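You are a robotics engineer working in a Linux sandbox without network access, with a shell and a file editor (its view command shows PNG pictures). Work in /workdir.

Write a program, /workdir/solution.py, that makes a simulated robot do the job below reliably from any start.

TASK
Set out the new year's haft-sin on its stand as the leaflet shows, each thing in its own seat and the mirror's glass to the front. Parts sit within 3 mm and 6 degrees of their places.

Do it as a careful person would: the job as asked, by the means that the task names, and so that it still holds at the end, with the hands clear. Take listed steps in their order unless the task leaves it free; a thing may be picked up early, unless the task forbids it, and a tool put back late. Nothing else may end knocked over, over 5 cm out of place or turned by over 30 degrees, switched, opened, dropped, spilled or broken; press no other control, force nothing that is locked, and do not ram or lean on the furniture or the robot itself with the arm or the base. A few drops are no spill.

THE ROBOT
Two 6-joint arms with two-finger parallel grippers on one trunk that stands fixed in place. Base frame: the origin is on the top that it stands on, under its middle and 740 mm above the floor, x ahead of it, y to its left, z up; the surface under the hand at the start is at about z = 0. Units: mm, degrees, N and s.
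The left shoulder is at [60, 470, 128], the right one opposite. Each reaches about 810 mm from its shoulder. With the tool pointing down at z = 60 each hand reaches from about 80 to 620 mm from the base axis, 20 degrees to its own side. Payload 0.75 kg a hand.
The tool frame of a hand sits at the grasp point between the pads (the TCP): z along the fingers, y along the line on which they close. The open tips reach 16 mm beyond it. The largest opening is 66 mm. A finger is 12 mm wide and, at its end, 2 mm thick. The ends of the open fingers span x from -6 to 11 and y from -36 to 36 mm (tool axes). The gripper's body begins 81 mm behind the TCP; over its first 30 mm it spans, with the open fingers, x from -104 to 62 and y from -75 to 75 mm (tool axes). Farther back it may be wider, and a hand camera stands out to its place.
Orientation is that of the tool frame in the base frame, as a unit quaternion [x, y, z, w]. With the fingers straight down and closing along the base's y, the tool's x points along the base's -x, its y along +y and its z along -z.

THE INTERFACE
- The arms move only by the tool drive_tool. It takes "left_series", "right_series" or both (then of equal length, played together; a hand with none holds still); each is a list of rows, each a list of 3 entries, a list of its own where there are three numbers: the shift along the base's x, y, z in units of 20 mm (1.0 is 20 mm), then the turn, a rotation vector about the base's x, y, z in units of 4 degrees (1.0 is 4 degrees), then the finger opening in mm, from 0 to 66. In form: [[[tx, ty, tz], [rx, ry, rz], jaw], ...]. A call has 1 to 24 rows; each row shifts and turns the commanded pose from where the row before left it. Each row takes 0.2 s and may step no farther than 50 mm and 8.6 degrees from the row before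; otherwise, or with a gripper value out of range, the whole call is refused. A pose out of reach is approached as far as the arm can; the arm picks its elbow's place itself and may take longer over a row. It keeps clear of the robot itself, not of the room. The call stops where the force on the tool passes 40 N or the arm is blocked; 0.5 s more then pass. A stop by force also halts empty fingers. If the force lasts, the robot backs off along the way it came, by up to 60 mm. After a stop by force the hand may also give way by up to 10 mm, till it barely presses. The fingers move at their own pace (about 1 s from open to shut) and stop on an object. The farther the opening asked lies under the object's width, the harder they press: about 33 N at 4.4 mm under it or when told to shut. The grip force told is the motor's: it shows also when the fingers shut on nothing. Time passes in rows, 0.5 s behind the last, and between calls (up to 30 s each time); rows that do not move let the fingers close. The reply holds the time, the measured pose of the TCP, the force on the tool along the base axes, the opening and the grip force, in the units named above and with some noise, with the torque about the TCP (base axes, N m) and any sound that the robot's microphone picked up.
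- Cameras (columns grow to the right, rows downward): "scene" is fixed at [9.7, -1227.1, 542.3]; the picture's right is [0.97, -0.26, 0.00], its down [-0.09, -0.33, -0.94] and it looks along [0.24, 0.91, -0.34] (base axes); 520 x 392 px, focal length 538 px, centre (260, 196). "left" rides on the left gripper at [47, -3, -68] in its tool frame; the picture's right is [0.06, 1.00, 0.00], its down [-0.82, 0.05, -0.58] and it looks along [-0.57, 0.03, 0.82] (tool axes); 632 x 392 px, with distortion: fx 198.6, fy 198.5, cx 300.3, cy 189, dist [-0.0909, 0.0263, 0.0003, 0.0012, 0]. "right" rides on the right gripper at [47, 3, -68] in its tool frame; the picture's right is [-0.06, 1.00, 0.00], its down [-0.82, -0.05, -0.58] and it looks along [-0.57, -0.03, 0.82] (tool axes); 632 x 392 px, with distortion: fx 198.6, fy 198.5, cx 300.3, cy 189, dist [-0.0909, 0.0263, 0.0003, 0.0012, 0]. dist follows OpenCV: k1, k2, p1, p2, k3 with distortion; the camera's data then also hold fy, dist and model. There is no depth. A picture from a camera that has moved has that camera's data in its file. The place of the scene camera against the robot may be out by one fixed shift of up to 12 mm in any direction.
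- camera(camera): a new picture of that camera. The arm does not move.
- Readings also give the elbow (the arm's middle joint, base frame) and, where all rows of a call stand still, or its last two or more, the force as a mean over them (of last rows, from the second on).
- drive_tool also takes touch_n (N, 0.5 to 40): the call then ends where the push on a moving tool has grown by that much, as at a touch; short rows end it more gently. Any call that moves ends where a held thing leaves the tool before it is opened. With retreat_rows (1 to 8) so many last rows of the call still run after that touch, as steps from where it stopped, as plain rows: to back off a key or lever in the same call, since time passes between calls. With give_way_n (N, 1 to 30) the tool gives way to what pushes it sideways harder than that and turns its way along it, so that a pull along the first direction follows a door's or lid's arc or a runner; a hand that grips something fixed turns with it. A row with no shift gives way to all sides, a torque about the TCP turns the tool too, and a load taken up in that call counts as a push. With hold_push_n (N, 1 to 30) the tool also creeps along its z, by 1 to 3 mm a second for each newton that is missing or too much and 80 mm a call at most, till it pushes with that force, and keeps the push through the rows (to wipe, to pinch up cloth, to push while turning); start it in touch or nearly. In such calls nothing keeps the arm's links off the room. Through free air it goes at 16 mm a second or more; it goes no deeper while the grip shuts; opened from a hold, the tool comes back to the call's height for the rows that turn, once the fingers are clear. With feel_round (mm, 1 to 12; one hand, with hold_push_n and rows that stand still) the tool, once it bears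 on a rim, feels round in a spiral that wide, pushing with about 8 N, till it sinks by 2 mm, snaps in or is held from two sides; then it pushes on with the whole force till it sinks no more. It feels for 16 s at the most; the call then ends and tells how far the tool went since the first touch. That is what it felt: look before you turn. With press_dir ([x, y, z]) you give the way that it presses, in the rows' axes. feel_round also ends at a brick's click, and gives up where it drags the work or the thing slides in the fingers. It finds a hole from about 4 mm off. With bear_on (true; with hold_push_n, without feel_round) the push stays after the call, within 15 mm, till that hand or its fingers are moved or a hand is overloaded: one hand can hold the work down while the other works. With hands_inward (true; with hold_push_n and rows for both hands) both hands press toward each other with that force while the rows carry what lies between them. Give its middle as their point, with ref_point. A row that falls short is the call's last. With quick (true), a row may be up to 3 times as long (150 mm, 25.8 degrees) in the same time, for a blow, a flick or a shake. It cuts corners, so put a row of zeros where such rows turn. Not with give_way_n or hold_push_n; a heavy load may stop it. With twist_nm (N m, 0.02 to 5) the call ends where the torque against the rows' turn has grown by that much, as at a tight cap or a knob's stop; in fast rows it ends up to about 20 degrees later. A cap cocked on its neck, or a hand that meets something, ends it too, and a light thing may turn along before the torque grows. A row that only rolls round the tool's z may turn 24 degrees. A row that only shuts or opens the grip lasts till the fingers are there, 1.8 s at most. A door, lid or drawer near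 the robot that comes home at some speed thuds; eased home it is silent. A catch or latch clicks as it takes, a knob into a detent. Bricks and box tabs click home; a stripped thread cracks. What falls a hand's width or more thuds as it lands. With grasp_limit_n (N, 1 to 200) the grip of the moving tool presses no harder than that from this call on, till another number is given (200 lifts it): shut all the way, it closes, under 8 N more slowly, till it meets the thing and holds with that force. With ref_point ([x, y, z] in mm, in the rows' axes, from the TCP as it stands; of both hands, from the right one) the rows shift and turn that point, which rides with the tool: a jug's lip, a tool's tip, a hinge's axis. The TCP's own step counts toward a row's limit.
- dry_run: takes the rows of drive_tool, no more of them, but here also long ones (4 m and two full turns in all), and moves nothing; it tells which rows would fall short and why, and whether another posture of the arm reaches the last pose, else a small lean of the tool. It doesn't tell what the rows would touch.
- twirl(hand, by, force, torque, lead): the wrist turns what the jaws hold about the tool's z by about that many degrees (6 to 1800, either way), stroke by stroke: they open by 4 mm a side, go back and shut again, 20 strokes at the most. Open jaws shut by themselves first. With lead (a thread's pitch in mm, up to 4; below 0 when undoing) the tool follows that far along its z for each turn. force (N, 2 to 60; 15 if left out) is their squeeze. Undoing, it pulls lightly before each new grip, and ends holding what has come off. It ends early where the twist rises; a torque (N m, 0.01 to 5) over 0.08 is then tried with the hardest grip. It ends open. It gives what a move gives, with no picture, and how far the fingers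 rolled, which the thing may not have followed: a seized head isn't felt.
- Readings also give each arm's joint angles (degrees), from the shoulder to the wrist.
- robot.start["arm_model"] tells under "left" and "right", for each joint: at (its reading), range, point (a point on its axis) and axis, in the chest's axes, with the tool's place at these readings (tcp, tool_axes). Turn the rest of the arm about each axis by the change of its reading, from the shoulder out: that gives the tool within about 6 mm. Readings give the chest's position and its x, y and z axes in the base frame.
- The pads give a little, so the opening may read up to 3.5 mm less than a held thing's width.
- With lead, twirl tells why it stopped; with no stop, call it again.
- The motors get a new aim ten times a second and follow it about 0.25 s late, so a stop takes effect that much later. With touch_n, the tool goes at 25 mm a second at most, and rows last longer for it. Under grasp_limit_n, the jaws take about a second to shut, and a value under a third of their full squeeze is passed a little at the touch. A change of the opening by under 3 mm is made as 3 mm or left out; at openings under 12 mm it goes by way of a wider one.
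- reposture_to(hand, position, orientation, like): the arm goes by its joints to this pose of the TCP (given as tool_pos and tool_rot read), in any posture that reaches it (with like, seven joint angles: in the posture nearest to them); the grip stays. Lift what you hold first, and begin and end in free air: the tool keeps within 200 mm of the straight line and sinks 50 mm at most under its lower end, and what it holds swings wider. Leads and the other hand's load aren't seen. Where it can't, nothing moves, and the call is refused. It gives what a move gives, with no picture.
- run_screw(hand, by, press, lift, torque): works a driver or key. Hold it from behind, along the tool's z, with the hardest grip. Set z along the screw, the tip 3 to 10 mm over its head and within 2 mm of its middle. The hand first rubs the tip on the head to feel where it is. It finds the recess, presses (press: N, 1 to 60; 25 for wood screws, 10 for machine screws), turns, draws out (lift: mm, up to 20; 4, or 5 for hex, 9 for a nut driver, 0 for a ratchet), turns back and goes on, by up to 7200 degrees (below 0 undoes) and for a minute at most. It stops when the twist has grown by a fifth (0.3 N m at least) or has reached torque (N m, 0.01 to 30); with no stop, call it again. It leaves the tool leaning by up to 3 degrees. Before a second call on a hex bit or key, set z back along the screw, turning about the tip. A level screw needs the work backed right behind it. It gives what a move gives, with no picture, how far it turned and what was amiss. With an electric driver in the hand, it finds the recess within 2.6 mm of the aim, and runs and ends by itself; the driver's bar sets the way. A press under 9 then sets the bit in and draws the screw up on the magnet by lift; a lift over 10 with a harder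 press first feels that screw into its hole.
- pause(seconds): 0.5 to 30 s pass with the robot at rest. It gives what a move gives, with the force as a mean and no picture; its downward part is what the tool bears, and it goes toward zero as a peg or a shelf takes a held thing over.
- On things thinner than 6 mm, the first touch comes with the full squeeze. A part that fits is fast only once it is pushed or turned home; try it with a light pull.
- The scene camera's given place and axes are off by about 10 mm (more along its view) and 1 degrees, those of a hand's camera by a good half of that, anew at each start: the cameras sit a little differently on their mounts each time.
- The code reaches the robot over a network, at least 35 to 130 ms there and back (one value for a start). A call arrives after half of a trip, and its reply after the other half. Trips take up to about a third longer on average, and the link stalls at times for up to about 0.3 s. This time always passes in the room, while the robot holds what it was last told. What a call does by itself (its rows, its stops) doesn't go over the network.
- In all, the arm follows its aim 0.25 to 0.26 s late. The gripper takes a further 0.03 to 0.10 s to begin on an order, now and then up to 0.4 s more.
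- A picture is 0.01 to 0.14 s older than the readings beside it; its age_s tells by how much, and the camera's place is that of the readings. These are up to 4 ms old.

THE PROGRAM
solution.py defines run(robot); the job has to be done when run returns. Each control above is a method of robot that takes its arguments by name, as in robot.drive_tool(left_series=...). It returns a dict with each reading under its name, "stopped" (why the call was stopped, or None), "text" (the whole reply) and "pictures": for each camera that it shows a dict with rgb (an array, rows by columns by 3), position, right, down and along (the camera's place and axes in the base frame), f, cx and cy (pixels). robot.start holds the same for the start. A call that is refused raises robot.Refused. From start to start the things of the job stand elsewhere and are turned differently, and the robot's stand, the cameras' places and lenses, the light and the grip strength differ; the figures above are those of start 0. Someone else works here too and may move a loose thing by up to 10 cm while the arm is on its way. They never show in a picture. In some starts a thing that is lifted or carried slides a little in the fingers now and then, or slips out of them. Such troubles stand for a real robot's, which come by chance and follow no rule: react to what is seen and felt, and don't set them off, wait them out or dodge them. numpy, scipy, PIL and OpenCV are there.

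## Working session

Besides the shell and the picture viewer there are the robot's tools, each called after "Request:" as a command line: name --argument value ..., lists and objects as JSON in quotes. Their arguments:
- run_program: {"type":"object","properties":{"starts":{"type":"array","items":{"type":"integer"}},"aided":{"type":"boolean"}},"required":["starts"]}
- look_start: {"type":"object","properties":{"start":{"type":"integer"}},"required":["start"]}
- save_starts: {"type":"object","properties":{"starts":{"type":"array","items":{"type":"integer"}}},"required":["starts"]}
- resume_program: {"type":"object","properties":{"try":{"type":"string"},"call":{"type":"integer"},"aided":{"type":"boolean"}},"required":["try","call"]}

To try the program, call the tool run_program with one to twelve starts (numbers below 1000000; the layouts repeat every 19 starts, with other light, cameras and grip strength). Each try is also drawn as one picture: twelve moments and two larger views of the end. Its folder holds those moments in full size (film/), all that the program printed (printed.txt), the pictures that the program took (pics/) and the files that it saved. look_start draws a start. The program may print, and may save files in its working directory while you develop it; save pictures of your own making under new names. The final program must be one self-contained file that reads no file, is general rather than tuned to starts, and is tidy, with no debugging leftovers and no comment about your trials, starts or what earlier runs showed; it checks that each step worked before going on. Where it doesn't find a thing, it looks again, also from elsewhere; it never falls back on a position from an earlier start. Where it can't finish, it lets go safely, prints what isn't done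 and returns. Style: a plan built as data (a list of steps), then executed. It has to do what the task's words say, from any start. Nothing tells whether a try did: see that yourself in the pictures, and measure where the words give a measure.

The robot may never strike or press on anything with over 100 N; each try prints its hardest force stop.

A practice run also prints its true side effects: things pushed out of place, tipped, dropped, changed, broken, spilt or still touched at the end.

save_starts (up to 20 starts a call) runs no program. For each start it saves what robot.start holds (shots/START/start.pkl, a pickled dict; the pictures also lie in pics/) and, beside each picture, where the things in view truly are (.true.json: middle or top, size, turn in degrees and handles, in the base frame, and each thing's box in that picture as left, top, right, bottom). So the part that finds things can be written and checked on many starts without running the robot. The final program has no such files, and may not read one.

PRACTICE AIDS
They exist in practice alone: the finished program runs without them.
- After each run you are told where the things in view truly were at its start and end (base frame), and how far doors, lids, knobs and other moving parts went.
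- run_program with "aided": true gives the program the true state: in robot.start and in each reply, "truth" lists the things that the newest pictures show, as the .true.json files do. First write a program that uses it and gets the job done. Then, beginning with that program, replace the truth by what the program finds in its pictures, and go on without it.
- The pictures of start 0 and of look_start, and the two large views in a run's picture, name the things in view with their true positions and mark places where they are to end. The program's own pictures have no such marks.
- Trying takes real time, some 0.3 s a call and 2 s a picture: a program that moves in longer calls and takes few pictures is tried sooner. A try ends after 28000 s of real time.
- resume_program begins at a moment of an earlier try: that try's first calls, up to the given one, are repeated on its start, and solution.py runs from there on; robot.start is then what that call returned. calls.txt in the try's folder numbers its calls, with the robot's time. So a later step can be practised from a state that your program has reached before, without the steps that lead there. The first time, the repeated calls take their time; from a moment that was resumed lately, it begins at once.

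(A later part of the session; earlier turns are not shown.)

```bash
cd /workdir; cat src/h_hand.py
```

```text
# ------------------------------------------------------------------ handling

class Moved(Trouble):
    """A thing isn't where the hand went to take it."""


@dataclass
class Seat:
    """Where a thing is to stand."""
    pose: np.ndarray
    depth: float = 0    # how far its foot is then under a rim
    snug: bool = False  # whether that rim fits the foot closely
    base: Thing = None  # the thing that it stands in

    @property
    def hidden(self):
        """Up to what height the seat hides a thing, and through how wide a mouth that part shows."""
        return self.depth + 2, 23 if self.base and not self.snug else 0

    @property
    def play(self):
        """How far off its place a thing may be let go, where the seat doesn't guide it."""
        return 1.6 if self.depth else 8


LEANS = np.arange(-20, 56, 5)
TOPPLED_LEANS = np.r_[-140:-20:10, 30:141:10]
SPINS = frame(rotation=turn(Z, np.arange(0, 360, 10)))


def grips(kind, seat):
    """The ways to take a thing from a seat, as its poses in the tool's axes, and what each costs."""
    toppled = Thing(kind, seat.pose).toppled
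    leans = TOPPLED_LEANS if toppled else LEANS
    shorts = [0, 4, 8] if toppled and kind.goes_in else [0]  # by how much the fingers stop short, over a rim
    ways = list(itertools.product([0] if kind.round else [90, -90], leans, [kind.hold], shorts))
    ways += [(0, lean, hold, 0) for lean in leans for hold in kind.holds if 60 <= abs(lean) <= 120]
    heading, lean, hold, short = np.array(ways).T
    tools = frame(np.outer(hold, Z), pointing(heading, lean)) @ frame(-PINCH - np.outer(short, Z))
    rise = drop_for(inverse(tools), seat)
    grip = inverse(shifted(tools, np.outer(rise, Z)))
    cost = (lean / 18) ** 2 * (not toppled) + (kind.hold - hold) / 10 + rise + 2 * short
    return grip, np.where(fouls(kind, grip), np.inf, cost)


def fouls(kind, grip):
    """For each grip, whether a wider part of the thing comes between the fingers."""
    x, y, z = np.moveaxis(carry(grip, kind.points), -1, 0)
    tip, root = np.array(FINGERTIP)
    _, x0, x1, inner, _ = np.moveaxis(tip + (root - tip) * ((z - tip[0]) / (root[0] - tip[0]))[..., None], -1, 0)
    return ((z < tip[0] + 1) & (x > x0 - 1) & (x < x1 + 1) & (abs(y) > kind.width / 2 + inner + 1)).any(-1)


def drop_for(grip, seat):
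    """How far above its seat a thing is let go, so that the fingertips stay over the rim."""
    z, x0, x1, _, _ = FINGERTIP[0]
    tips = carry(inverse(grip), [(x0, 0, z), (x1, 0, z)])
    return (seat.depth + 1.5 - tips[..., 2].min(-1)).clip(0)


def upright(pose, pivot=ORIGIN):
    return nudged(pose, np.r_[ORIGIN, to_rotvec(righting(pose[:3, 2]))], pivot)


def settled(thing):
    """A thing's pose, upright unless it was seen to lean clearly."""
    leaning = angle_between(thing.pose[:3, 2], Z) > 5
    return thing.pose if leaning else upright(thing.pose, Z * thing.kind.hold)


def turned_like(seat, pose, kind):
    """The seat's pose for a thing, with a round one keeping the way that it is turned."""
    if not kind.round:
        return seat
    return frame(seat[:3, 3], righting(pose[:3, 2], seat[:3, 2]) @ pose[:3, :3])


def hover(thing, tool):
    """How far above a pose that grips a thing the open hand is clear of it."""
    return thing.heights.max() - carry(tool, PINCH)[2] + 32


def backed(tool, rise):
    """Tool poses raised by some height, but square to the line on which the fingers close."""
    closing = tool[..., :3, 1]
    way = Z - closing[..., 2:] * closing
    return shifted(tool, way * rise / way[..., 2:].clip(0.5))


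def stances(arm, kind, pose, grip, obstacles):
    """For each grip, the best tool pose that holds a thing at a pose, and what it costs."""
    tools = pose[..., None, :, :] @ (SPINS if kind.round else SPINS[:1]) @ inverse(grip)[:, None]
    roll = abs(tools[..., 2, 1])
    cost = np.maximum(strain(arm, tools), strain(arm, backed(tools, 45)) - 2)
    cost += np.where(roll < 0.7, (roll / 0.3) ** 2, np.inf)
    near = cost < 25
    if near.any():
        balls = body_balls(arm, arm.joints_for(tools[near]), min(kind.width + 12, OPEN), loaded=False)
        gap = gaps(*balls, obstacles)
        cost[near] += np.where(gap.min(0) > 1, (((14 - gap) / 5).clip(0) ** 2).sum(0), np.inf)
    cost[~near] = np.inf
    return tools[np.arange(len(grip)), cost.argmin(1)], cost.min(1)


class Handler(Workplace):
    """Picks things up and puts them down, going by the hands' cameras."""

    def __init__(self, robot):
        super().__init__(robot)
        self.lost = []

    def whereabouts(self, thing):
        """The seat that a thing is now in; that may be down in another thing."""
        for other in self.things:
            x, y, z = thing.place - other.place
            if np.hypot(x, y) < 12 and z > 5 and not thing.toppled:
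                return Seat(settled(thing), other.heights.max() - thing.place[2], base=other)
        return Seat(settled(thing))

    def stances_at(self, arm, thing, seat, grip):
        poses = shifted(seat.pose, np.outer(drop_for(grip, seat), Z))
        floor = min(TRAY_TOP, Thing(thing.kind, seat.pose).heights.min() - 1.5)
        return stances(arm, thing.kind, poses, grip, self.clutter(thing, seat.base, floor=floor))

    def stance(self, arm, thing, seat, grip):
        tools, cost = self.stances_at(arm, thing, seat, grip[None])
        note('  stance',cost,arm.joints_for(tools[0])) #D
        if np.isinf(cost[0]):
            raise NoWay(f"the {arm.side} hand has no room for the {thing.kind.name}")
        return tools[0]

    def look_by_stand(self, arm):
        """Takes a picture, and corrects the arm's pose by where it shows the stand."""
        arm.correction = np.eye(4)
        view = arm.look()
        looks = [self.unhidden(view)]
        moved = ranked(looks, STAND, self.stand, nudged(self.stand, lattice([9, 9, 0, 0, 0, 3], 1.5)), 1.4)[0]
        fit = best_of(fit_edges(looks, STAND, guess, [3, 3, 3, 0.5, 0.5, 0.5], reaches)
                      for guess, reaches in ((self.stand, (5, 4, 3, 2, 2)), (moved, (3, 3, 2, 2))))
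        note('  drift',fit.share,fit.hits,offset(fit.pose,self.stand)) #D
        if fit.share > 0.5:
            arm.correction = self.stand @ inverse(fit.pose)
        return arm.locate(view)

    def watch(self, view, thing, search, edge_on=False):
        """Measures a loose thing anew; it is a Trouble if it isn't there."""
        kind, looks = thing.kind, [self.unhidden(view, thing)]
        if thing.toppled and search > 5:
            self.spot(thing, [view], 25)
        tilt = 4 if thing.toppled else 0.3
        if edge_on:
            fit = measure(looks, kind, settled(thing), [8, 0.05, 0.05, 0.01, 0.3, 1], [search, 0, 0, 0, 0, 1.5])
        else:
            fit = measure(looks, kind, settled(thing), [8, 8, 2, tilt, tilt, 4], [search, search, 3, 0, 0, 0])
            fit = surest(fit, measure(looks, kind, fit.pose, [4] * 6, [1.5, 1.5, 0, 5, 5, 0]))
        if thing.toppled or edge_on:
            colours = area_score(looks, kind, fit.pose)
        else:
            colours = resemblance(looks, kind.signs, fit.pose[None])[0]
        note('  watch',kind.name,fit.share,fit.hits,colours,offset(fit.pose,thing.pose,Z*kind.hold),fit.pose[:3,3],truth(kind,fit.pose)) #D
        there = fit.hits >= 20 and fit.share > (0.4 if colours > 0.3 else 0.65)
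        if not there or fit.share < 0.72 and kind.round:
            if self.spot(thing, [view], 100):
                there &= length(offset(thing.pose, fit.pose, Z * kind.hold)[:2]) < 5
                there &= angle_between(thing.pose[:3, 2], fit.pose[:3, 2]) < 20
            elif not there:
                self.lost.append(thing)
        if not there:
            raise Moved(f"the {kind.name} isn't where it was")
        thing.pose = fit.pose

    def watch_neighbours(self, view, thing):
        """Finds the things round one that have been moved since they were seen."""
        for other in self.things:
            if other is not thing and length(other.place - thing.place) < 160 and not self.on_stand(other.place):
                look = self.unhidden(view, other)
                if clearness(*look, other.middle) > 0.002 and resemblance([look], other.kind.signs, other.pose[None]) < 0.1:
                    note('  neighbour',other.kind.name,other.place,truth(other.kind,other.pose)) #D
                    self.spot(other, [view])

    def watch_load(self, arm, views, hidden=(-np.inf,)):
        """Measures how a thing lies in the hand, where it may have slid; a flat one takes a second camera."""
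        thing, kind, tool = arm.load, arm.load.kind, arm.tool
        thing.pose = tool @ arm.grip
        if not kind.round and len(views) == 1:
            return
        looks = [(copy.copy(view), self.unhidden(view, thing)[1]) for view in views]
        for view, _ in looks:
            view.pose = inverse(tool) @ view.pose
        fit = measure(looks, kind, arm.first_grip, [1.5, 0.7, 1.5, 0.6, 0.8, 0.6], [3, 0, 3, 0, 0, 0], hidden)
        slid = measure(looks, kind, arm.grip, [6, 1, 6, 4, 8, 2], [8, 0, 8, 5, 12, 0], hidden)
        note('  load',fit.share,fit.hits,'%.0f/%.0f'%(fit.merit,slid.merit),offset(surest(fit,slid).pose,arm.grip,Z*kind.hold),carry(surest(fit,slid).pose,Z*kind.hold),truth(kind,tool@fit.pose)) #D
        if surest(fit, slid) is slid and slid.share > 0.6:
            fit, arm.first_grip = slid, slid.pose
        if fit.share > 0.3:
            arm.grip, thing.pose = fit.pose, tool @ fit.pose
        elif hidden[0] < 0:
            raise Trouble(f"the {kind.name} can't be made out in the {arm.side} hand")

    def face(self, arm, target):
        """Brings an empty hand to where it sees a point from the front; tells whether it got there."""
        arm.jaw = OPEN
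        poses, cost = viewpoints(arm, target, (160, 190, 220, 260), self.obstacles(arm), ahead=26, room=28)
        sight = target - carry(poses, arm.mount[:3, 3])
        distance = length(sight, axis=1)
        cost += 12 * length(sight / distance[:, None] - (0.8, 0, -0.6), axis=1) + distance / 40
        for pose in poses[np.argsort(cost)[:3]]:
            with suppress(NoWay):
                self.travel(arm, pose)
                return True
        return False

    def pick(self, arm, thing, grip):
        kind = thing.kind
        self.park(self.other(arm))
        arm.correction = np.eye(4)
        if not kind.round and self.face(arm, thing.middle):
            self.watch(arm.look(), thing, 10)
        arm.jaw = min(kind.width + (13 if thing.toppled else 22), OPEN)
        tool = self.stance(arm, thing, self.whereabouts(thing), grip)
        self.travel(arm, backed(tool, hover(thing, tool)))
        for rise, search in ((hover(thing, tool) - 18, 10), (0, 3)):
            view = arm.look()
            self.watch(view, thing, search, edge_on=not kind.round)
            if rise:
                self.watch_neighbours(view, thing)
                self.stance(arm, thing, self.whereabouts(thing), grip)
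            tool = turned_like(settled(thing), tool @ grip, kind) @ inverse(grip)
            if length(offset(tool, arm.tool)[3:]) > 16:
                raise Moved(f"the {kind.name} lies otherwise than it seemed")
            for _ in range(3):
                arm.glide(backed(tool, rise))
                miss = offset(backed(tool, rise), arm.tool, PINCH)
                note('  glide',miss) #D
                if length(miss[:2]) < 1.6 and abs(miss[2]) < 1.8 + rise / 6:
                    break
        if thing.home is None or kind.stands and not self.on_stand(thing.place):
            thing.home = settled(thing)
        arm.set_jaw(0, grasp_limit_n=kind.squeeze)
        note('  shut',arm.opening,Rec.last[arm.side+'_finger_force']) #D
        if not -9 < arm.opening - kind.width < 4:
            self.lost.append(thing)
            raise Trouble(f"the {kind.name} wasn't gripped")
        arm.load, arm.grip, arm.clamped = thing, inverse(arm.tool) @ thing.pose, arm.opening
        arm.grip[1, 3] -= carry(arm.grip, Z * kind.hold)[1]
        arm.first_grip = arm.grip
        arm.glide(shifted(arm.tool, Z * 38), pace=6)
        self.watch_load(arm, [arm.look()])

    def sight(self, arm, watchers, seat, hidden=(-np.inf,)):
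        """Measures the load and its seat in the same pictures; returns the pose that the load is to have."""
        by_stand = self.on_stand(seat.pose[:3, 3])
        views = [self.look_by_stand(each) if by_stand else each.look() for each in watchers]
        self.watch_load(arm, views, hidden)
        goal, base = seat.pose, seat.base
        if base:
            looks = [self.unhidden(view, base) for view in views]
            fit = measure(looks, base.kind, base.pose, [1, 1, 0.3, 0.2, 0.2, 1], [0] * 6, [SEAT_DEPTH])
            note('  base',fit.share,fit.hits,offset(fit.pose,base.pose)) #D
            goal = upright(fit.pose @ inverse(base.pose) @ goal)
        return turned_like(goal, arm.load.pose, arm.load.kind)

    def aim(self, arm, watchers, seat):
        """Brings the load's foot just above its seat; returns the height that it is to come down to."""
        for rounds in range(3):
            goal = shifted(self.sight(arm, watchers, seat), Z * drop_for(arm.grip, seat))
            entry, foot = shifted(goal, Z * (seat.depth - 2) * seat.snug), arm.grip[:3, 3]
            miss = entry[:2, 3] - arm.landing(arm.joints, foot, entry[2, 3])
            note('  aim',miss,'up',arm.load.place[2]-entry[2,3],'tilt',angle_between(arm.load.pose[:3,2],goal[:3,2]),'drop',drop_for(arm.grip,seat)) #D
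            if rounds and length(miss) < 0.3 * seat.play + 0.2 * rounds:
                break
            arm.line_up(entry @ inverse(arm.grip), foot, 9, 0.3 * seat.play)
        return goal[2, 3]

    def press_home(self, arm, watchers, seat, bottom):
        """Lowers the load till it is stopped; tells whether it is then down in its seat."""
        foot, drop, rim = arm.grip[:3, 3], drop_for(arm.grip, seat), bottom + seat.depth
        caught = seat.snug and arm.lower(foot, rim - 6.5) > rim - 3
        if not caught:
            height = arm.lower(foot, bottom if drop else bottom - 3)
            if height > bottom + 1.2:
                height = arm.lower(foot, bottom if drop else height - 5)
            caught = seat.snug and height > bottom + 3.5
        if caught:
            note('  caught',arm.load.place[2]-bottom) #D
            arm.feel_round()
        height = arm.load.place[2]
        miss = carry(inverse(self.sight(arm, watchers, seat, seat.hidden)), arm.load.place) - Z * drop
        note('  down',height-bottom,'seen',miss,'tilt',angle_between(arm.load.pose[:3,2],Z)) #D
        return miss[2] < (3.5 if seat.depth else 8) and length(miss[:2]) < (5 if seat.snug else seat.play)

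    def put(self, arm, seat):
        """Sets the load into a seat and lets go; returns the arms whose cameras are on it."""
        thing, kind = arm.load, arm.load.kind
        above = seat.depth + 24 - drop_for(arm.grip, seat)
        self.travel(arm, shifted(self.stance(arm, thing, seat, arm.grip), Z * above))
        watchers = [arm]
        if not kind.round and self.face(self.other(arm), seat.pose[:3, 3] + Z * 60):
            watchers.append(self.other(arm))
        for _ in range(4):
            bottom = self.aim(arm, watchers, seat)
            if self.press_home(arm, watchers, seat, bottom):
                break
            arm.glide(shifted(arm.tool, Z * (bottom + seat.depth * seat.snug + 12 - thing.place[2])), free=False)
            arm.anchor()
        else:
            raise Trouble(f"the {kind.name} doesn't go into its seat")
        self.let_go(arm)
        thing.pose = turned_like(seat.pose, thing.pose, kind)
        return watchers

    def let_go(self, arm):
        """Takes the pressure off, opens the fingers and lifts the hand clear."""
        thing, arm.load = arm.load, None
        arm.steer(arm.joints, still=1)
        arm.set_jaw(thing.kind.width + 10)
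        arm.glide(backed(arm.tool, hover(thing, arm.tool)))

    def unload(self, arm):
        """Lowers the load till it touches something, and lets go."""
        with suppress(Trouble):
            arm.send([shifted(arm.command, -Z * (arm.load.heights.min() + 6))], touch_n=8)
        self.let_go(arm)

    def sits(self, views, thing, seat):
        """Whether these views show a thing in its seat."""
        kind, looks = thing.kind, [self.unhidden(view, thing) for view in views]
        guess = turned_like(seat.pose, thing.pose, kind)
        fit = measure(looks, kind, guess, [1, 1, 0.7, 0.7, 0.7, 3], [1.5, 1.5, 0, 0, 0, 0], seat.hidden)
        free = measure(looks, kind, guess, [5, 5, 5, 8, 8, 3], [3, 3, 5, 5, 5, 0], seat.hidden)
        note('  check',fit.share,fit.hits,'%.0f/%.0f'%(fit.merit,free.merit),offset(fit.pose,guess,Z*kind.height/2),offset(free.pose,guess,Z*kind.height/2),truth(kind,fit.pose)) #D
        fit = surest(fit, free)
        miss = offset(fit.pose, turned_like(seat.pose, fit.pose, kind), Z * kind.height / 2)
        if fit.share < 0.4 or fit.hits < 12:
            return False
        thing.pose = fit.pose
        return length(miss[:2]) < (2.7 if seat.snug else 2.1) and abs(miss[2]) < 3.2 and length(miss[3:]) < 4.5

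    def check(self, watchers, thing, seat):
        """Whether a thing sits in its seat; in doubt, it is looked at from other places too."""
        views = [self.look_by_stand(arm) for arm in watchers]
        if views and self.sits(views, thing, seat):
            return True
        for arm in itertools.islice(self.visit(seat.pose[:3, 3] + Z * thing.kind.height / 2, (130, 160, 200), 2), 2):
            views.append(self.look_by_stand(arm))
            if self.sits(views, thing, seat):
                return True
        return False
```

```bash
cd /workdir; cat src/i_job.py
```

```text
# ------------------------------------------------------------------- the job

@dataclass(eq=False)
class Step:
    """One thing to set out, on the stand or in what an earlier step has set there."""
    name: str
    kind: Kind
    place: tuple      # of its foot
    depth: float      # how far that is under the seat's rim
    snug: bool = True
    base: str = None


def in_board(name, kind, x, y):
    return Step(name, kind, (x, y, BOARD_TOP - SEAT_DEPTH), SEAT_DEPTH)


PLAN = [
    Step("left candlestick", STICK, (BACK_ROW, STICK_Y, STEP_TOP - SEAT_DEPTH), SEAT_DEPTH),
    Step("right candlestick", STICK, (BACK_ROW, -STICK_Y, STEP_TOP - SEAT_DEPTH), SEAT_DEPTH),
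    Step("left candle", CANDLE, (0, 0, 51.5), 15, base="left candlestick"),
    Step("right candle", CANDLE, (0, 0, 51.5), 15, base="right candlestick"),
    Step("mirror", MIRROR, (BACK_ROW, 0, STEP_TOP - 13.5), 13.5),
    in_board("oleaster bowl", OLEASTER_BOWL, MIDDLE_ROW, -76),
    in_board("sprout bowl", SPROUT_BOWL, MIDDLE_ROW, 0),
    in_board("pudding bowl", PUDDING_BOWL, MIDDLE_ROW, 76),
    Step("blue egg", BLUE_EGG, (0, -CUP_Y, 29), 10.5, snug=False),
    Step("red egg", RED_EGG, (0, CUP_Y, 29), 10.5, snug=False),
    in_board("purple bowl", PURPLE_BOWL, FRONT_ROW, -114),
    in_board("coin bowl", COIN_BOWL, FRONT_ROW, -38),
    in_board("yellow bowl", YELLOW_BOWL, FRONT_ROW, 38),
    in_board("sumac bowl", SUMAC_BOWL, FRONT_ROW, 114),
    Step("garlic", GARLIC, (0, 0, 11.5), 22.7, snug=False, base="purple bowl"),
    Step("apple", APPLE, (0, 0, 11.5), 22.7, snug=False, base="yellow bowl"),
]
STEPS = {step.name: step for step in PLAN}

ROUNDS = 3                        # through the plan, while something is left to do
TURNS = 3                         # for a step in a round, as its thing may have to make room for another
ATTEMPTS = 9                      # to move one thing, each with a new grip
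RELAY = ((70, 180), (-130, 131))  # where one arm may set a thing down for the other
RELAY_COST = 7.0


class Job(Handler):
    """Works through the plan, and gets over what goes wrong."""

    def __init__(self, robot):
        super().__init__(robot)
        self.done = {}     # the things that sit in their seats, by the names of the steps
        self.shunned = []  # (thing, arm, grip) that came to nothing

    def seat(self, step):
        """A step's seat; a loose one is midway between where the plan and its base have it."""
        base = self.done.get(step.base)
        pose = (self.seat(STEPS[step.base]).pose if step.base else self.stand) @ frame(step.place)
        if base:
            pose = shifted(pose, (carry(base.pose, step.place) - pose[:3, 3]) * (1 if step.snug else 0.5))
        return Seat(pose, step.depth, step.snug, base)

    def thing_for(self, step):
        """The nearest thing of a step's kind that isn't set out yet."""
        if step.kind in self.missing():
            self.search_table()
        loose = [t for t in self.things if t.kind is step.kind and t not in self.done.values()]
        place = self.seat(step).pose[:3, 3]
        return min(loose, key=lambda thing: length(thing.place - place), default=None)

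    def free_spots(self, thing, room, count):
        """The roomiest places between the arms, with at least some room round them."""
        places = grid(*RELAY, 22)
        spare = clearance(places[:, None] + Z * 10, room, self.clutter(thing)[1:])
        order = np.argsort(abs(places[:, 1]) / 10 - spare.clip(0, 40))
        return places[order[spare[order] > 6][:count]]

    def stops(self, thing):
        """Where a thing can be stood for a while."""
        if thing.kind.stands:
            return [Seat(frame(place)) for place in self.free_spots(thing, thing.kind.radius, 5)]
        return [Seat(thing.home, 15, True)] if thing.home is not None and thing.home[2, 2] > 0.99 else []

    def beds(self, thing, tilt):
        """Ways to lay a thing down on its side."""
        kind = thing.kind
        return [Seat(shifted(kind.resting(turn(Z, heading) @ turn(Y, tilt)), place))
                for place in self.free_spots(thing, max(kind.radius, kind.height / 2), 1)
                for heading in range(0, 360, 45)]

    def choose(self, thing, seat, direct):
        """(arm, grip, where to) for the best way to bring a thing to, or toward, its seat; or None."""
        here = self.whereabouts(thing)

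        def costs(where, start=here):
            grip, price = grips(thing.kind, start)
            return np.array([self.stances_at(arm, thing, where, grip)[1] + price / 2 for arm in self.arms])

        def cheapest(start, ends):
            return min((costs(start, start) + costs(end, start)).min() for end in ends)

        take, stops, grip = costs(here), self.stops(thing), grips(thing.kind, here)[0]
        for failed, arm, held in self.shunned:
            take[self.arms.index(arm)] += 5 * (failed is thing) * (length(offset(grip, held)[:, 3:], axis=1) < 12)
        ways = [(take + costs(seat), seat)] if direct and not (thing.toppled and thing.kind.stands) else []
        if all(cost.min() > RELAY_COST for cost, _ in ways) and (thing.toppled or thing.kind.stands):
            ways += [(take + costs(stop) + RELAY_COST + cheapest(stop, [seat]), stop) for stop in stops]
        if all(cost.min() > 3 * RELAY_COST for cost, _ in ways) and thing.toppled:
            ends = stops[:2] if thing.kind.stands else stops + [seat]
            ways += [(take + costs(bed) + 3 * RELAY_COST + cheapest(bed, ends), bed)
                     for bed in self.beds(thing, min(angle_between(thing.pose[:3, 2], Z), 92)) if ends]
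        cost, target = min(ways, key=lambda way: way[0].min(), default=(np.array(np.inf), None))
        if np.isinf(cost.min()):
            return None
        side, number = np.unravel_index(cost.argmin(), cost.shape)
        note('choose',thing.kind.name,self.arms[side].side,cost.min(),'direct',target is seat,'lean',angle_between(grip[number][:3,2],-Z),target.pose[:3,3],target.pose[:3,2]) #D
        return self.arms[side], grip[number], target

    def move(self, thing, arm, grip, target):
        """Moves a thing with one grip; returns the arms whose cameras are then on it."""
        try:
            self.pick(arm, thing, grip)
            return self.put(arm, target)
        except Trouble as trouble:
            if not isinstance(trouble, Moved) and not arm.slipped:
                self.shunned.append((thing, arm, grip))
            raise

    def set_back(self, arm):
        """Sets the load down where it came from, or wherever else it can."""
        thing = arm.load
        homes = [Seat(thing.home)] if thing.kind.stands and thing.home[2, 2] > 0.99 else []
        for seat in homes + self.stops(thing) + self.beds(thing, 90):
            try:
                self.put(arm, seat)
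                return
            except NoWay:
                continue
            except Trouble:
                if not arm.load or arm.slipped or length((thing.middle - seat.pose[:3, 3])[:2]) > 50:
                    raise
                self.lost.append(thing)
                self.unload(arm)
                return
        raise Trouble(f"there is no place to set the {thing.kind.name} down")

    def recover(self):
        """Frees both hands after a Trouble, and looks for what has been lost."""
        for arm in self.arms:
            if arm.slipped:
                self.lost.append(arm.load)
                arm.load = None
            if not arm.load and arm.jaw == 0:
                arm.set_jaw(arm.opening + 12)
            if clearance(*body_balls(arm, arm.joints[None], arm.opening), self.obstacles(arm)) < 12:
                arm.glide(shifted(arm.tool, Z * 35), pace=6, free=False)
            if arm.load:
                self.set_back(arm)
        while self.lost:
            self.find_again(self.lost.pop())

    def make_room(self, thing, seat):
        """Takes a neighbour of a thing to a free spot, a loose one if that will do; tells whether one has gone."""
        def helps(others):
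            trial = copy.copy(self)
            trial.things = [t for t in self.things if t not in others]
            return bool(trial.choose(thing, seat, direct=True))

        def bother(other):
            return length(other.middle - thing.middle) + 40 * (other in done.values()) - 100 * helps([other])

        done = self.done
        fixed = [thing, seat.base] + [self.seat(STEPS[name]).base for name in done]
        near = [t for t in self.things if t.kind.stands and t not in fixed and length(t.middle - thing.middle) < 110]
        for other in sorted(near, key=bother) if helps(near) else []:
            place, self.done = other.middle, {name: t for name, t in done.items() if t is not other}
            self.perform(next(step for step in PLAN[::-1] if step.kind is other.kind), direct=False)
            if length(other.middle - place) > 10:
                return True
        self.done = done
        return False

    def fell_home(self, step):
        """Whether a step's thing, lost over its seat and seen nowhere else, has fallen into that seat."""
        seat = self.seat(step)
        for thing in self.vanished:
            near = length((thing.place - seat.pose[:3, 3])[:2]) < 60
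            if thing.kind is step.kind and near and self.check([], thing, seat):
                self.vanished.remove(thing)
                self.things.append(thing)
                self.done[step.name] = thing
                return True
        return False

    def perform(self, step, direct=True):
        """Brings a step's thing to its seat, or else only to a free spot."""
        note('STEP',step.name,direct) #D
        troubled = False
        for _ in range(ATTEMPTS):
            try:
                if troubled:
                    self.recover()
                    if self.fell_home(step):
                        return
                troubled, thing, seat = False, self.thing_for(step), self.seat(step)
                way = thing and self.choose(thing, seat, direct)
                if thing and not way and direct and self.make_room(thing, seat):
                    continue
                if not way:
                    note('TROUBLE','no way' if thing else 'not found') #D
                    print(f"{step.name}: " + ("neither hand has room for it" if thing else "it isn't to be seen"))
                    return
                watchers = self.move(thing, *way)
                if way[-1] is seat:
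                    if not self.check(watchers, thing, seat):
                        raise Trouble(f"the {thing.kind.name} doesn't sit right")
                    self.done[step.name] = thing
                if step.name in self.done or not direct:
                    return
            except Trouble as trouble:
                note('TROUBLE',trouble) #D
                print(f"{step.name}: {trouble}")
                troubled = True
        with suppress(Trouble):
            self.recover()

    def behind_stand(self, step):
        """Whether the candles and the mirror, once set out, would bar the way to a step's thing."""
        places = [carry(inverse(self.stand), t.place) for t in self.things if t.kind is step.kind]
        return step.kind.stands and step.kind is not STICK and any(x > 108 and abs(y) < 190 for x, y, _ in places)

    def review(self):
        """Looks at all that is set out once more, and strikes off what doesn't sit."""
        note('STEP','review') #D
        views = [self.look_by_stand(arm) for arm in self.visit(carry(self.stand, Z * 40), (220, 260), 2)]
        for name, thing in list(self.done.items()):
            seat, pose = self.seat(STEPS[name]), thing.pose
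            if not self.sits(views, thing, seat):
                thing.pose = pose
                if not self.check([], thing, seat):
                    note('STRUCK',name) #D
                    del self.done[name]

    def is_due(self, step):
        return step.name not in self.done and step.base in (None, *self.done)

    def work(self):
        self.survey()
        for step in filter(self.behind_stand, PLAN):
            self.perform(step, direct=False)
        for _ in range(ROUNDS):
            turns = dict.fromkeys(PLAN, TURNS)
            while step := next((step for step in PLAN if turns[step] and self.is_due(step)), None):
                self.perform(step)
                turns[step] = turns[step] - 1 if step.name in self.done else 0
                if any(arm.load for arm in self.arms):
                    raise Trouble("a hand can't be freed")
            self.review()
            if len(self.done) == len(PLAN):
                return

    def finish(self):
        """Lets go of what is still held, as low as can be, and takes the hands away."""
        for arm in self.arms:
            with suppress(Trouble):
                if arm.load:
                    self.unload(arm)
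        for arm in self.arms * 2:
            with suppress(Trouble):
                self.park(arm)


def run(robot):
    job = Job(robot)
    try:
        job.work()
    except (Trouble, robot.Refused) as trouble:
        print(f"Giving up: {trouble}")
    job.finish()
    left = [step.name for step in PLAN if step.name not in job.done]
    print("Not done: " + ", ".join(left) if left else "The haft-sin is set out.")
```

```bash
cd /workdir; cat src/g_work.py src/e_see.py
```

```text
# ------------------------------------------------------------- the workplace

# Where the left hand looks the table over from: x, y, heading and lean; the right one mirrors it.
SURVEY = [(330, 400, 0, -5), (200, 330, -20, -20), (170, 200, -30, -15), (260, 130, 0, -10),
          (360, 110, -10, 5), (430, 150, 10, 10), (440, 330, -20, 8), (420, 470, 10, 5),
          (300, 480, 30, -5)]
OTHER_TOURS = [(20, 45), (-35, -30)]  # the shifts of that round when it has to be made again
TABLE = ((20, 570), (-610, 610))
# What stays behind where some things stood: half depth, half width, top and corner radius.
HOLDERS = {CANDLE: (0, 0, 23, 14), MIRROR: (17, 37, 23), RED_EGG: (0, 0, 12, 18), BLUE_EGG: (0, 0, 12, 18)}


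class Workplace:
    """The two arms, and what they have seen of the table."""

    def __init__(self, robot):
        self.arms = [Arm(robot, side) for side in ("left", "right")]
        self.stand, self.things, self.holders, self.surveyed = level_pose(336, 0, 0), [], [], False
        self.vanished = []  # things that are somewhere round where they were last known
        Rec.job=self #D

    def other(self, arm):
        return self.arms[arm is self.arms[0]]

    def nearest(self, place):
        """The arms, the one on the side of a place first."""
        return sorted(self.arms, key=lambda arm: length(arm.linkage.shoulder - place))

    def fixtures(self, floor):
        """The stand, its tray, the furniture and the robot's own trunk, as obstacles; the table comes first."""
        stand = self.stand
        found = [slab(stand, 2000, 2000, floor if self.surveyed else 175),
                 slab(stand, 108, 168, BOARD_TOP), slab(stand, 32, 168, STEP_TOP, at=(76, 0)),
                 post((-10, 0, 0), 60, 50), post((-10, 0, 0), 45, 1000)]
        for side in (1, -1):
            found += [slab(stand, 0, 0, 40, 20, at=(0, side * CUP_Y)),
                      slab(stand, 0, TRAY_HALF_Y, TRAY_RIM, 3, at=(TRAY_MIDDLE + side * TRAY_HALF_X, 0)),
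                      slab(stand, TRAY_HALF_X, 0, TRAY_RIM, 3, at=(TRAY_MIDDLE, side * TRAY_HALF_Y))]
        found += [slab(np.eye(4), 200, 2000, top, at=(200 + x, 0)) for x, top in ((583, 90), (610, 170), (655, 500))]
        for each in self.arms:
            found += [post(each.linkage.shoulder, 100, 25), post(each.linkage.shoulder, 72, 165)]
        return found + self.holders

    def clutter(self, *without, floor=TRAY_TOP):
        """The fixtures and all things but some, as obstacles."""
        return self.fixtures(floor) + [s for thing in self.things if thing not in without for s in slabs_of(thing)]

    def obstacles(self, arm):
        """All that an arm has to keep clear of, the other arm included."""
        other = self.other(arm)
        middles, radii = body_balls(other, other.joints, other.jaw)
        unseen = [post(t.middle, 130, STEP_TOP + t.kind.height) for t in self.vanished if t.kind in self.missing()]
        return self.clutter(arm.load) + unseen + [
            post(middle, radius + 8, middle[2] + radius + 8, middle[2] - radius - 8)
            for number, (middle, radius) in enumerate(zip(middles, radii)) if radius > 0 or number % 9 == 0]

    def travel(self, arm, goal):
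        arm.anchor()
        route = plan_route(arm, goal, self.obstacles(arm), max(arm.opening, arm.jaw))
        follow(arm, route, 22 if arm.load else 32)
        arm.anchor()

    def aside(self, arm):
        return frame((280, 450 * np.sign(arm.linkage.shoulder[1]), 260), pointing(0, 0))

    def park(self, arm):
        if length(arm.tool[:3, 3] - self.aside(arm)[:3, 3]) > 40:
            self.travel(arm, self.aside(arm))

    def tour(self, arm, shift=(0, 0)):
        """Pictures of an arm's half of the table."""
        side, views, arm.jaw = np.sign(arm.linkage.shoulder[1]), [], OPEN
        self.park(self.other(arm))
        for x, y, heading, lean in SURVEY:
            self.travel(arm, frame((x + shift[0], side * (y + shift[1]), 255), pointing(side * heading, lean)))
            views.append(arm.look())
        return views

    def visit(self, place, distances, count):
        """Brings one hand after the other to some viewpoints on a place, and yields it at each."""
        for arm in self.nearest(place):
            self.park(self.other(arm))
            arm.jaw = OPEN
            for pose in varied(arm, *viewpoints(arm, place, distances, self.obstacles(arm)), count):
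                with suppress(NoWay):
                    self.travel(arm, pose)
                    yield arm

    def study_stand(self, arm):
        """Pictures of an arm's half of the table and of the stand, and the stand's rough pose."""
        views = []
        for shift in [(0, 0)] + OTHER_TOURS:
            views += self.tour(arm, shift)
            if (stand := rough_stand(views)) is not None:
                break
        else:
            raise Trouble("the stand isn't to be seen")
        poses = varied(arm, *viewpoints(arm, carry(stand, BOARD_TOP * Z), (250, 300), self.obstacles(arm)), 8)
        for pose, jaw in zip(sorted(poses, key=lambda p: arm.joints_for(p)[5]), itertools.cycle((45, 25, OPEN))):
            arm.jaw = jaw
            self.travel(arm, pose)
            views.append(arm.look())
        arm.jaw = OPEN
        return views, stand

    def survey(self):
        """Calibrates both arms on the stand, and finds the things."""
        for arm in self.arms:
            arm.reposture(self.aside(arm))
        views, guesses = {}, {}
        of_stand, of_fingers = {arm: [] for arm in self.arms}, {arm: [] for arm in self.arms}
        for arm in self.arms:
            views[arm], guesses[arm] = self.study_stand(arm)
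        self.stand = guesses[self.arms[0]]
        for finger_span, stand_span in ((12, 9), (0, 2)):
            for arm in self.arms:
                of_fingers[arm] = [s for view in views[arm][-6:] if (s := sight_fingers(arm, view, finger_span))]
            calibrate(self.arms, self.stand, of_stand, of_fingers)
            for arm in self.arms:
                located = [arm.locate(view) for view in views[arm]]
                guess = self.stand if of_stand[arm] else guesses[arm]
                near = [view for view in located if clearness(view, view.unhidden(), guess[:3, 3]) > 0]
                of_stand[arm] = [s for view in near if (s := sight_stand(view, guess, stand_span))]
            self.stand = calibrate(self.arms, self.stand, of_stand, of_fingers)
        note('sightings',[(len(of_stand[a]),len(of_fingers[a])) for a in self.arms]) #D
        if not all(len(of_stand[arm]) > 2 and of_fingers[arm] for arm in self.arms):
            raise Trouble("the arms can't be calibrated")
        self.take_stock([arm.locate(view) for arm in self.arms for view in views[arm]], 0.15)
        self.search_table()
        self.holders = [slab(t.pose, *HOLDERS[t.kind]) for t in self.things if t.kind in HOLDERS]
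        self.surveyed = True

    def floor(self, xs, ys):
        """Places on the table, the tray and the stand."""
        places = grid(xs, ys, 4)
        on_step = carry(inverse(self.stand), places)[:, 0] > 44
        places[:, 2] = np.where(self.on_stand(places), np.where(on_step, STEP_TOP, BOARD_TOP), TRAY_TOP / 2)
        return places

    def on_stand(self, places):
        return (abs(carry(inverse(self.stand), places)[..., :2]) < (112, 172)).all(-1)

    def missing(self):
        """The kinds of things that aren't known, once for each thing."""
        return [kind for kind in KINDS for _ in range(kind.count - sum(t.kind is kind for t in self.things))]

    def take_stock(self, views, least):
        """Takes up the missing things that these views show with at least some merit."""
        places = self.floor(*TABLE)
        looks = [(view, view.unhidden()) for view in views]
        self.things += find_things(looks, self.missing(), places[~self.on_stand(places)], self.things, least)

    def search_table(self):
        """Looks the table over again, from other places, while something is missing."""
        for shift in OTHER_TOURS:
            if self.missing():
                views = [view for arm in self.arms for view in self.tour(arm, shift)]
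                self.take_stock(views, 0.3)
                for kind in self.missing():
                    thing = Thing(kind, self.stand)
                    self.things += [thing] * self.spot(thing, views, 700)

    def unhidden(self, view, thing=None, pose=None):
        """A look at a thing (at another pose, maybe) or at the stand: the view, and its uncovered pixels."""
        eye, bodies, distance = view.pose[:3, 3], [], np.inf
        if thing:
            middle = carry(thing.pose if pose is None else pose, Z * thing.kind.height / 2)
            distance = length(middle - eye)
            if not self.on_stand(middle) and self.on_stand(np.linspace(eye, middle)).any():
                bodies.append((STAND, self.stand))
        bodies += [(t.kind.shape, t.pose) for t in self.things if t is not thing and length(t.middle - eye) < distance]
        bodies += [(finger_shape(arm.opening, part), arm.tool) for arm in self.arms for part in FINGER_PARTS
                   if length(arm.tool - view.tool) > 50]
        return view, view.unhidden(bodies)

    def spot(self, thing, views, span=150):
        """Seeks a thing round where it was, however it lies; tells whether the views show it."""
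        kind, others = thing.kind, [t for t in self.things if t is not thing and t.kind not in thing.kind.goes_in]
        looks = [(view, view.unhidden((t.kind.shape, t.pose) for t in others)) for view in views]
        places = self.floor(*[np.clip((at - span, at + span), *ends) for at, ends in zip(thing.middle, TABLE)])
        found = [] if kind.round else [(0, t.pose) for t in find_things(looks, [kind], places, others)]
        for place in likely_places(looks, kind, places, 3 * kind.round):
            near = [self.unhidden(view, thing, frame(place)) for view, _ in clearest(looks, place + Z * kind.radius, 2)]
            fit = hunt(near, thing, place)
            colours = area_score(near, kind, fit.pose)
            note('  hunt',kind.name,int(fit.merit),fit.share,fit.hits,colours,carry(fit.pose,Z*kind.height/2),fit.pose[:3,2],truth(kind,fit.pose)) #D
            if fit.hits > 20 and fit.share > 0.5 and colours > 0 and all(apart(Thing(kind, fit.pose), t) for t in others):
                found.append((fit.merit, fit.pose))
        thing.pose = max(found, key=lambda each: each[0], default=(0, thing.pose))[1]
        return bool(found)

    def find_again(self, thing):
        """Looks for a thing from one place after another; it counts as missing till it is seen."""
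        self.things.remove(thing)
        self.vanished.append(thing)
        views, place = [], thing.middle * (1, 1, 0) + Z * thing.kind.height / 2
        for arm in self.visit(place, (200, 250), 3):
            views.append(arm.look())
            if len(views) > 1 and self.spot(thing, views):
                self.vanished.remove(thing)
                self.things.append(thing)
                return


# --------------------------------------------------------------- calibration

@dataclass
class Sighting:
    """The stand or the fingers as a view showed them, and how far to trust that."""
    view: View
    seen: np.ndarray
    weight: np.ndarray

    @classmethod
    def of(cls, view, camera, fit, slack):
        doubt = 6 * inverse(fit.information + 1e-4 * np.eye(6)) + np.diag(np.square(np.repeat(slack, 3)))
        return cls(view, inverse(camera) @ fit.pose, np.linalg.cholesky(inverse(doubt)).T)


def sight_fingers(arm, view, span):
    """Finds the fingertips in a view, within a span of where the arm's camera expects them."""
    eye, shape, pose = arm.eye(), finger_shape(view.jaw, FINGERTIP), np.eye(4)
    close = copy.copy(view)
    close.pose = eye
    looks = [(close, view.inside)]
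    for reach, spacing, blur in ((span, 2, 2.5), (3, 1, 1)):
        steps = lattice([reach] * 3 + [0] * 3, spacing)
        pose = ranked(looks, shape, pose, nudged(pose, steps), blur)[0]
    fit = fit_edges(looks, shape, pose, [5, 5, 5, 1, 1, 2], (4, 3, 2, 2))
    note('  fingers',arm.side,fit.hits,fit.share,offset(fit.pose,np.eye(4))) #D
    return Sighting.of(view, eye, fit, (0.8, 0.8)) if fit.share > 0.7 else None


def sight_stand(view, guess, span, things=()):
    """Finds the stand in a view whose direction may be out by some degrees."""
    looks, pose = [(view, view.unhidden((t.kind.shape, t.pose) for t in things))], guess
    for spans, spacings, blur in (([0, 0, 0, span, span, span], 1.2, 3),
                                  ([0, 0, 2 * span, 1.8, 1.8, 1.8], [1, 1, 4, 0.6, 0.6, 0.6], 1.5)):
        steps = nudged(view.pose, lattice(spans, spacings)) @ inverse(view.pose)
        pose = ranked(looks, STAND, pose, steps @ pose, blur)[0]
    fit = fit_edges(looks, STAND, pose, [15, 15, 15, 4, 4, 4], (6, 5, 4, 3, 3, 2, 2))
    note('  stand',fit.hits,fit.share,offset(fit.pose,guess)) #D
    return Sighting.of(view, view.pose, fit, (0.4, 0.08)) if fit.share > 0.6 and fit.hits > 120 else None


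def level_pose(x, y, yaw):
    return frame((x, y, 0), turn(Z, yaw))


def yaw_of(pose):
    return np.degrees(np.arctan2(pose[..., 1, 0] - pose[..., 0, 1], pose[..., 0, 0] + pose[..., 1, 1]))


def calibrate(arms, stand, of_stand, of_fingers):
    """Fits the arms' flaws and the stand's pose to the sightings; returns that pose."""
    def errors(values):
        pose, found = level_pose(*values[:3]), [values[2:3] / 5]
        for arm, flaws in zip(arms, values[3:].reshape(len(arms), -1)):
            found.append(flaws / FLAW_SPREAD)
            eye = arm.eye(flaws)
            for sightings, origin in ((of_stand[arm], pose), (of_fingers[arm], np.eye(4))):
                if sightings:
                    joints = np.array([s.view.joints for s in sightings])
                    tools = arm.tool_at(joints, flaws) if origin is pose else np.eye(4)
                    misses = offset(tools @ eye @ [s.seen for s in sightings], origin)
                    found.append(([s.weight for s in sightings] @ misses[..., None]).ravel())
        return np.concatenate(found)

    values = np.r_[stand[:2, 3], yaw_of(stand), np.ravel([arm.flaws for arm in arms])]
    for loss in ("soft_l1", "cauchy"):
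        values = least_squares(errors, values, loss=loss, f_scale=2.5, max_nfev=20).x
    note('calibrated',values[:3],np.percentile(abs(errors(values)),[50,90,100]),'\n',values[3:].reshape(2,-1)) #D
    for arm, flaws in zip(arms, values[3:].reshape(len(arms), -1)):
        arm.flaws = flaws
    return level_pose(*values[:3])


# ------------------------------------------------------------ finding things

STAND_SIGNS = [("wood", np.vstack([rectangle(-95, 95, -155, 155, 30)[::5], spots((60, 30))])),
               ("not wood", rectangle(-135, 135, -195, 195, 25)[::5])]
AREA_WEIGHT = 0.5  # of a patch of the right colour, against a bit of outline


def resemblance(looks, signs, poses):
    """How well the pictures show the signs' colours for a thing at each pose, from 0 to 1."""
    score = np.ones(len(poses))
    for colour, points in signs:
        world, hits, seen = carry(poses, points), 0, 0.1 * len(points)
        for view, free in looks:
            pixels, rays = view.project(world), world - view.pose[:3, 3]
            weight = lookup(free, pixels) * (rays[..., 2] ** 2 / (rays ** 2).sum(-1)) ** 2
            alike = np.max([view.like(name, pixels) for name in colour.removeprefix("not ").split(" or ")], 0)
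            hits += (alike * weight).sum(1)
            seen += weight.sum(1)
        score *= 1 - hits / seen if colour.startswith("not ") else np.sqrt(hits / seen)
    return score


def grid(xs, ys, spacing):
    x, y = np.meshgrid(np.arange(*xs, spacing), np.arange(*ys, spacing))
    return np.c_[x.ravel(), y.ravel(), np.zeros(x.size)]


def rough_stand(views):
    """The stand's pose as one arm's views show it by its colour, or None."""
    looks = [(view, view.unhidden()) for view in views]
    places = grid((200, 500), (-250, 250), 12)
    poses = frame(places[:, None], turn(Z, np.arange(-16, 17, 4))).reshape(-1, 4, 4)
    score = resemblance(looks, STAND_SIGNS, poses)
    note('rough stand',score.max(),offset(poses[score.argmax()],np.eye(4))) #D
    return poses[score.argmax()] if score.max() > 0.3 else None


def measure(looks, kind, guess, spread, search, hidden=(-np.inf,)):
    """Fits a thing's outline, starting from the best few poses up to `search` from the guess."""
    shape, pivot, fits = sunk(kind.shape, *hidden), Z * kind.hold, []
    spacing = np.repeat([1.7, np.degrees(4 / max(kind.height, kind.radius))], 3)
    for spun in guess @ frame(rotation=turn(Z, kind.spins)):
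        poses = ranked(looks, shape, spun, nudged(spun, lattice(search, spacing), pivot), 1.4)
        for _ in range(max(4 // len(kind.spins), 1)):
            if len(poses):
                fits.append(fit_edges(looks, shape, poses[0], spread, (3, 2, 2), spun, pivot))
                poses = poses[length(offset(poses, poses[0], pivot) / spacing, axis=1) > 1.9]
    return best_of(fits)


def clearest(looks, point, count):
    return sorted(looks, key=lambda look: -clearness(*look, point))[:count]


def area_score(looks, kind, pose):
    return area_scores(looks, kind.shape, pose, pose[None], ORIGIN)[0]


def likely_places(looks, kind, places, count=3):
    """Some places, well apart, where the pictures show a thing's colours."""
    (colours, _), = kind.body
    cores = [ring(0.4 * kind.radius, z, count=4) for z in (kind.radius, kind.height / 2)]
    score = sum(resemblance(looks, [(colours, core)], frame(places)) for core in cores)
    for _ in range(count):
        if score.max(initial=0) > 0.5:
            best = places[score.argmax()]
            score[length(places - best, axis=1) < 45] = 0
            yield best


def hunt(looks, thing, place):
    """The best fit for a round thing that stands or lies near a place, with its colours counted in."""
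    kind, guesses = thing.kind, []
    shape, pivot, reach = kind.shape, Z * kind.height / 2, kind.height / 3 + 12

    def fitted(pose, tilt, search):
        fit = measure(looks, kind, pose, [6, 6, 3, tilt, tilt, 6], search)
        return replace(fit, merit=fit.merit + AREA_WEIGHT * area_score(looks, kind, fit.pose))

    def at_best_height(fit, tilt):
        rays = [view.pose[:3, 3] - carry(fit.pose, pivot) for view, _ in looks]
        poses = [shifted(fit.pose, ray / ray[2] * rise) for ray in rays for rise in range(-16, 41, 8) if rise]
        fits = [fitted(pose, tilt, [3, 3, 3, 0, 0, 0]) for pose in poses if Thing(kind, pose).heights.min() > -4]
        return surest(fit, best_of(fits + [fit]))

    for rest in [*shifted(np.array(kind.rests()), place), thing.pose]:
        near = nudged(rest, lattice([reach, reach, 0, 0, 0, 0], 4))
        rough = near[area_scores(looks, shape, rest, near, pivot).argmax()]
        near = nudged(rough, lattice([5, 5, 3, 0, 0, 0], [1.7, 1.7, 3, 1, 1, 1]))
        guess = ranked(looks, shape, rough, near, 1.6)[0]
        fit = fit_edges(looks, shape, guess, [6, 6, 3, 4, 4, 6], (3, 2, 2), pivot=pivot)
        guesses.append((fit.merit + AREA_WEIGHT * area_score(looks, kind, fit.pose), guess))
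    guesses = [pose for _, pose in sorted(guesses, key=lambda guess: -guess[0])]
    standing = fitted(max(guesses, key=lambda pose: pose[2, 2] > 0.99), 1, [3, 3, 3, 0, 0, 0])
    lying = sorted((fitted(pose, 4, [1.5, 1.5, 0, 0, 0, 5]) for pose in guesses[:8]), key=lambda fit: -fit.merit)
    lying += [fitted(fit.pose, 4, [3, 3, 1.5, 6, 6, 6]) for fit in lying[:2]]
    return surest(at_best_height(standing, 1), at_best_height(best_of(lying), 4))


def candidates(looks, kind, places):
    """(merit, thing) for the likeliest of these places for a kind of thing."""
    colour, points = kind.signs[0]
    middle = [(0, 0, np.mean(points, 0)[2])]
    poses = frame(places[resemblance(looks, [(colour, middle)], frame(places)) > 0.35])
    score = resemblance(looks, kind.signs, poses)
    for _ in range(kind.count + 2):
        if not (score > 0.15).any():
            return
        best = poses[score.argmax()]
        fit = measure(clearest(looks, carry(best, middle[0]), 3), kind, best, [8, 8, 3, 1, 1, 8], [8, 8, 3, 0, 0, 0])
        colours = resemblance(looks, kind.signs, fit.pose[None])[0]
        note('    cand',kind.name,fit.pose[:3,3],score.max(),colours,fit.share,fit.hits) #D
        yield max(score.max(), colours) * fit.share, Thing(kind, fit.pose)
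        score[length(poses[:, :3, 3] - best[:3, 3], axis=1) < 30] = 0


def clearness(view, free, point):
    """How well a view shows the surroundings of a point."""
    around = point + ring(25, 0, count=8)
    ray = point - view.pose[:3, 3]
    return lookup(free, view.project(around)).mean() ** 2 * -ray[2] / length(ray) ** 2


def apart(a, b):
    """Whether two things can both be where they were seen."""
    room = sum(thing.kind.radius if thing.kind.round else 8 for thing in (a, b))
    return length(a.place[:2] - b.place[:2]) > 0.7 * room


def find_things(looks, wanted, places, others, least=0.15):
    """The things of the wanted kinds (named once for each) that the pictures show."""
    found = [each for kind in dict.fromkeys(wanted) for each in candidates(looks, kind, places)]
    wanted, things = list(wanted), []
    for merit, thing in sorted(found, key=lambda each: -each[0]):
        if merit > least and thing.kind in wanted and all(apart(thing, t) for t in [*things, *others]):
            wanted.remove(thing.kind)
            things.append(thing)
            note('  found',thing.kind.name,thing.place,merit) #D
    return things
```

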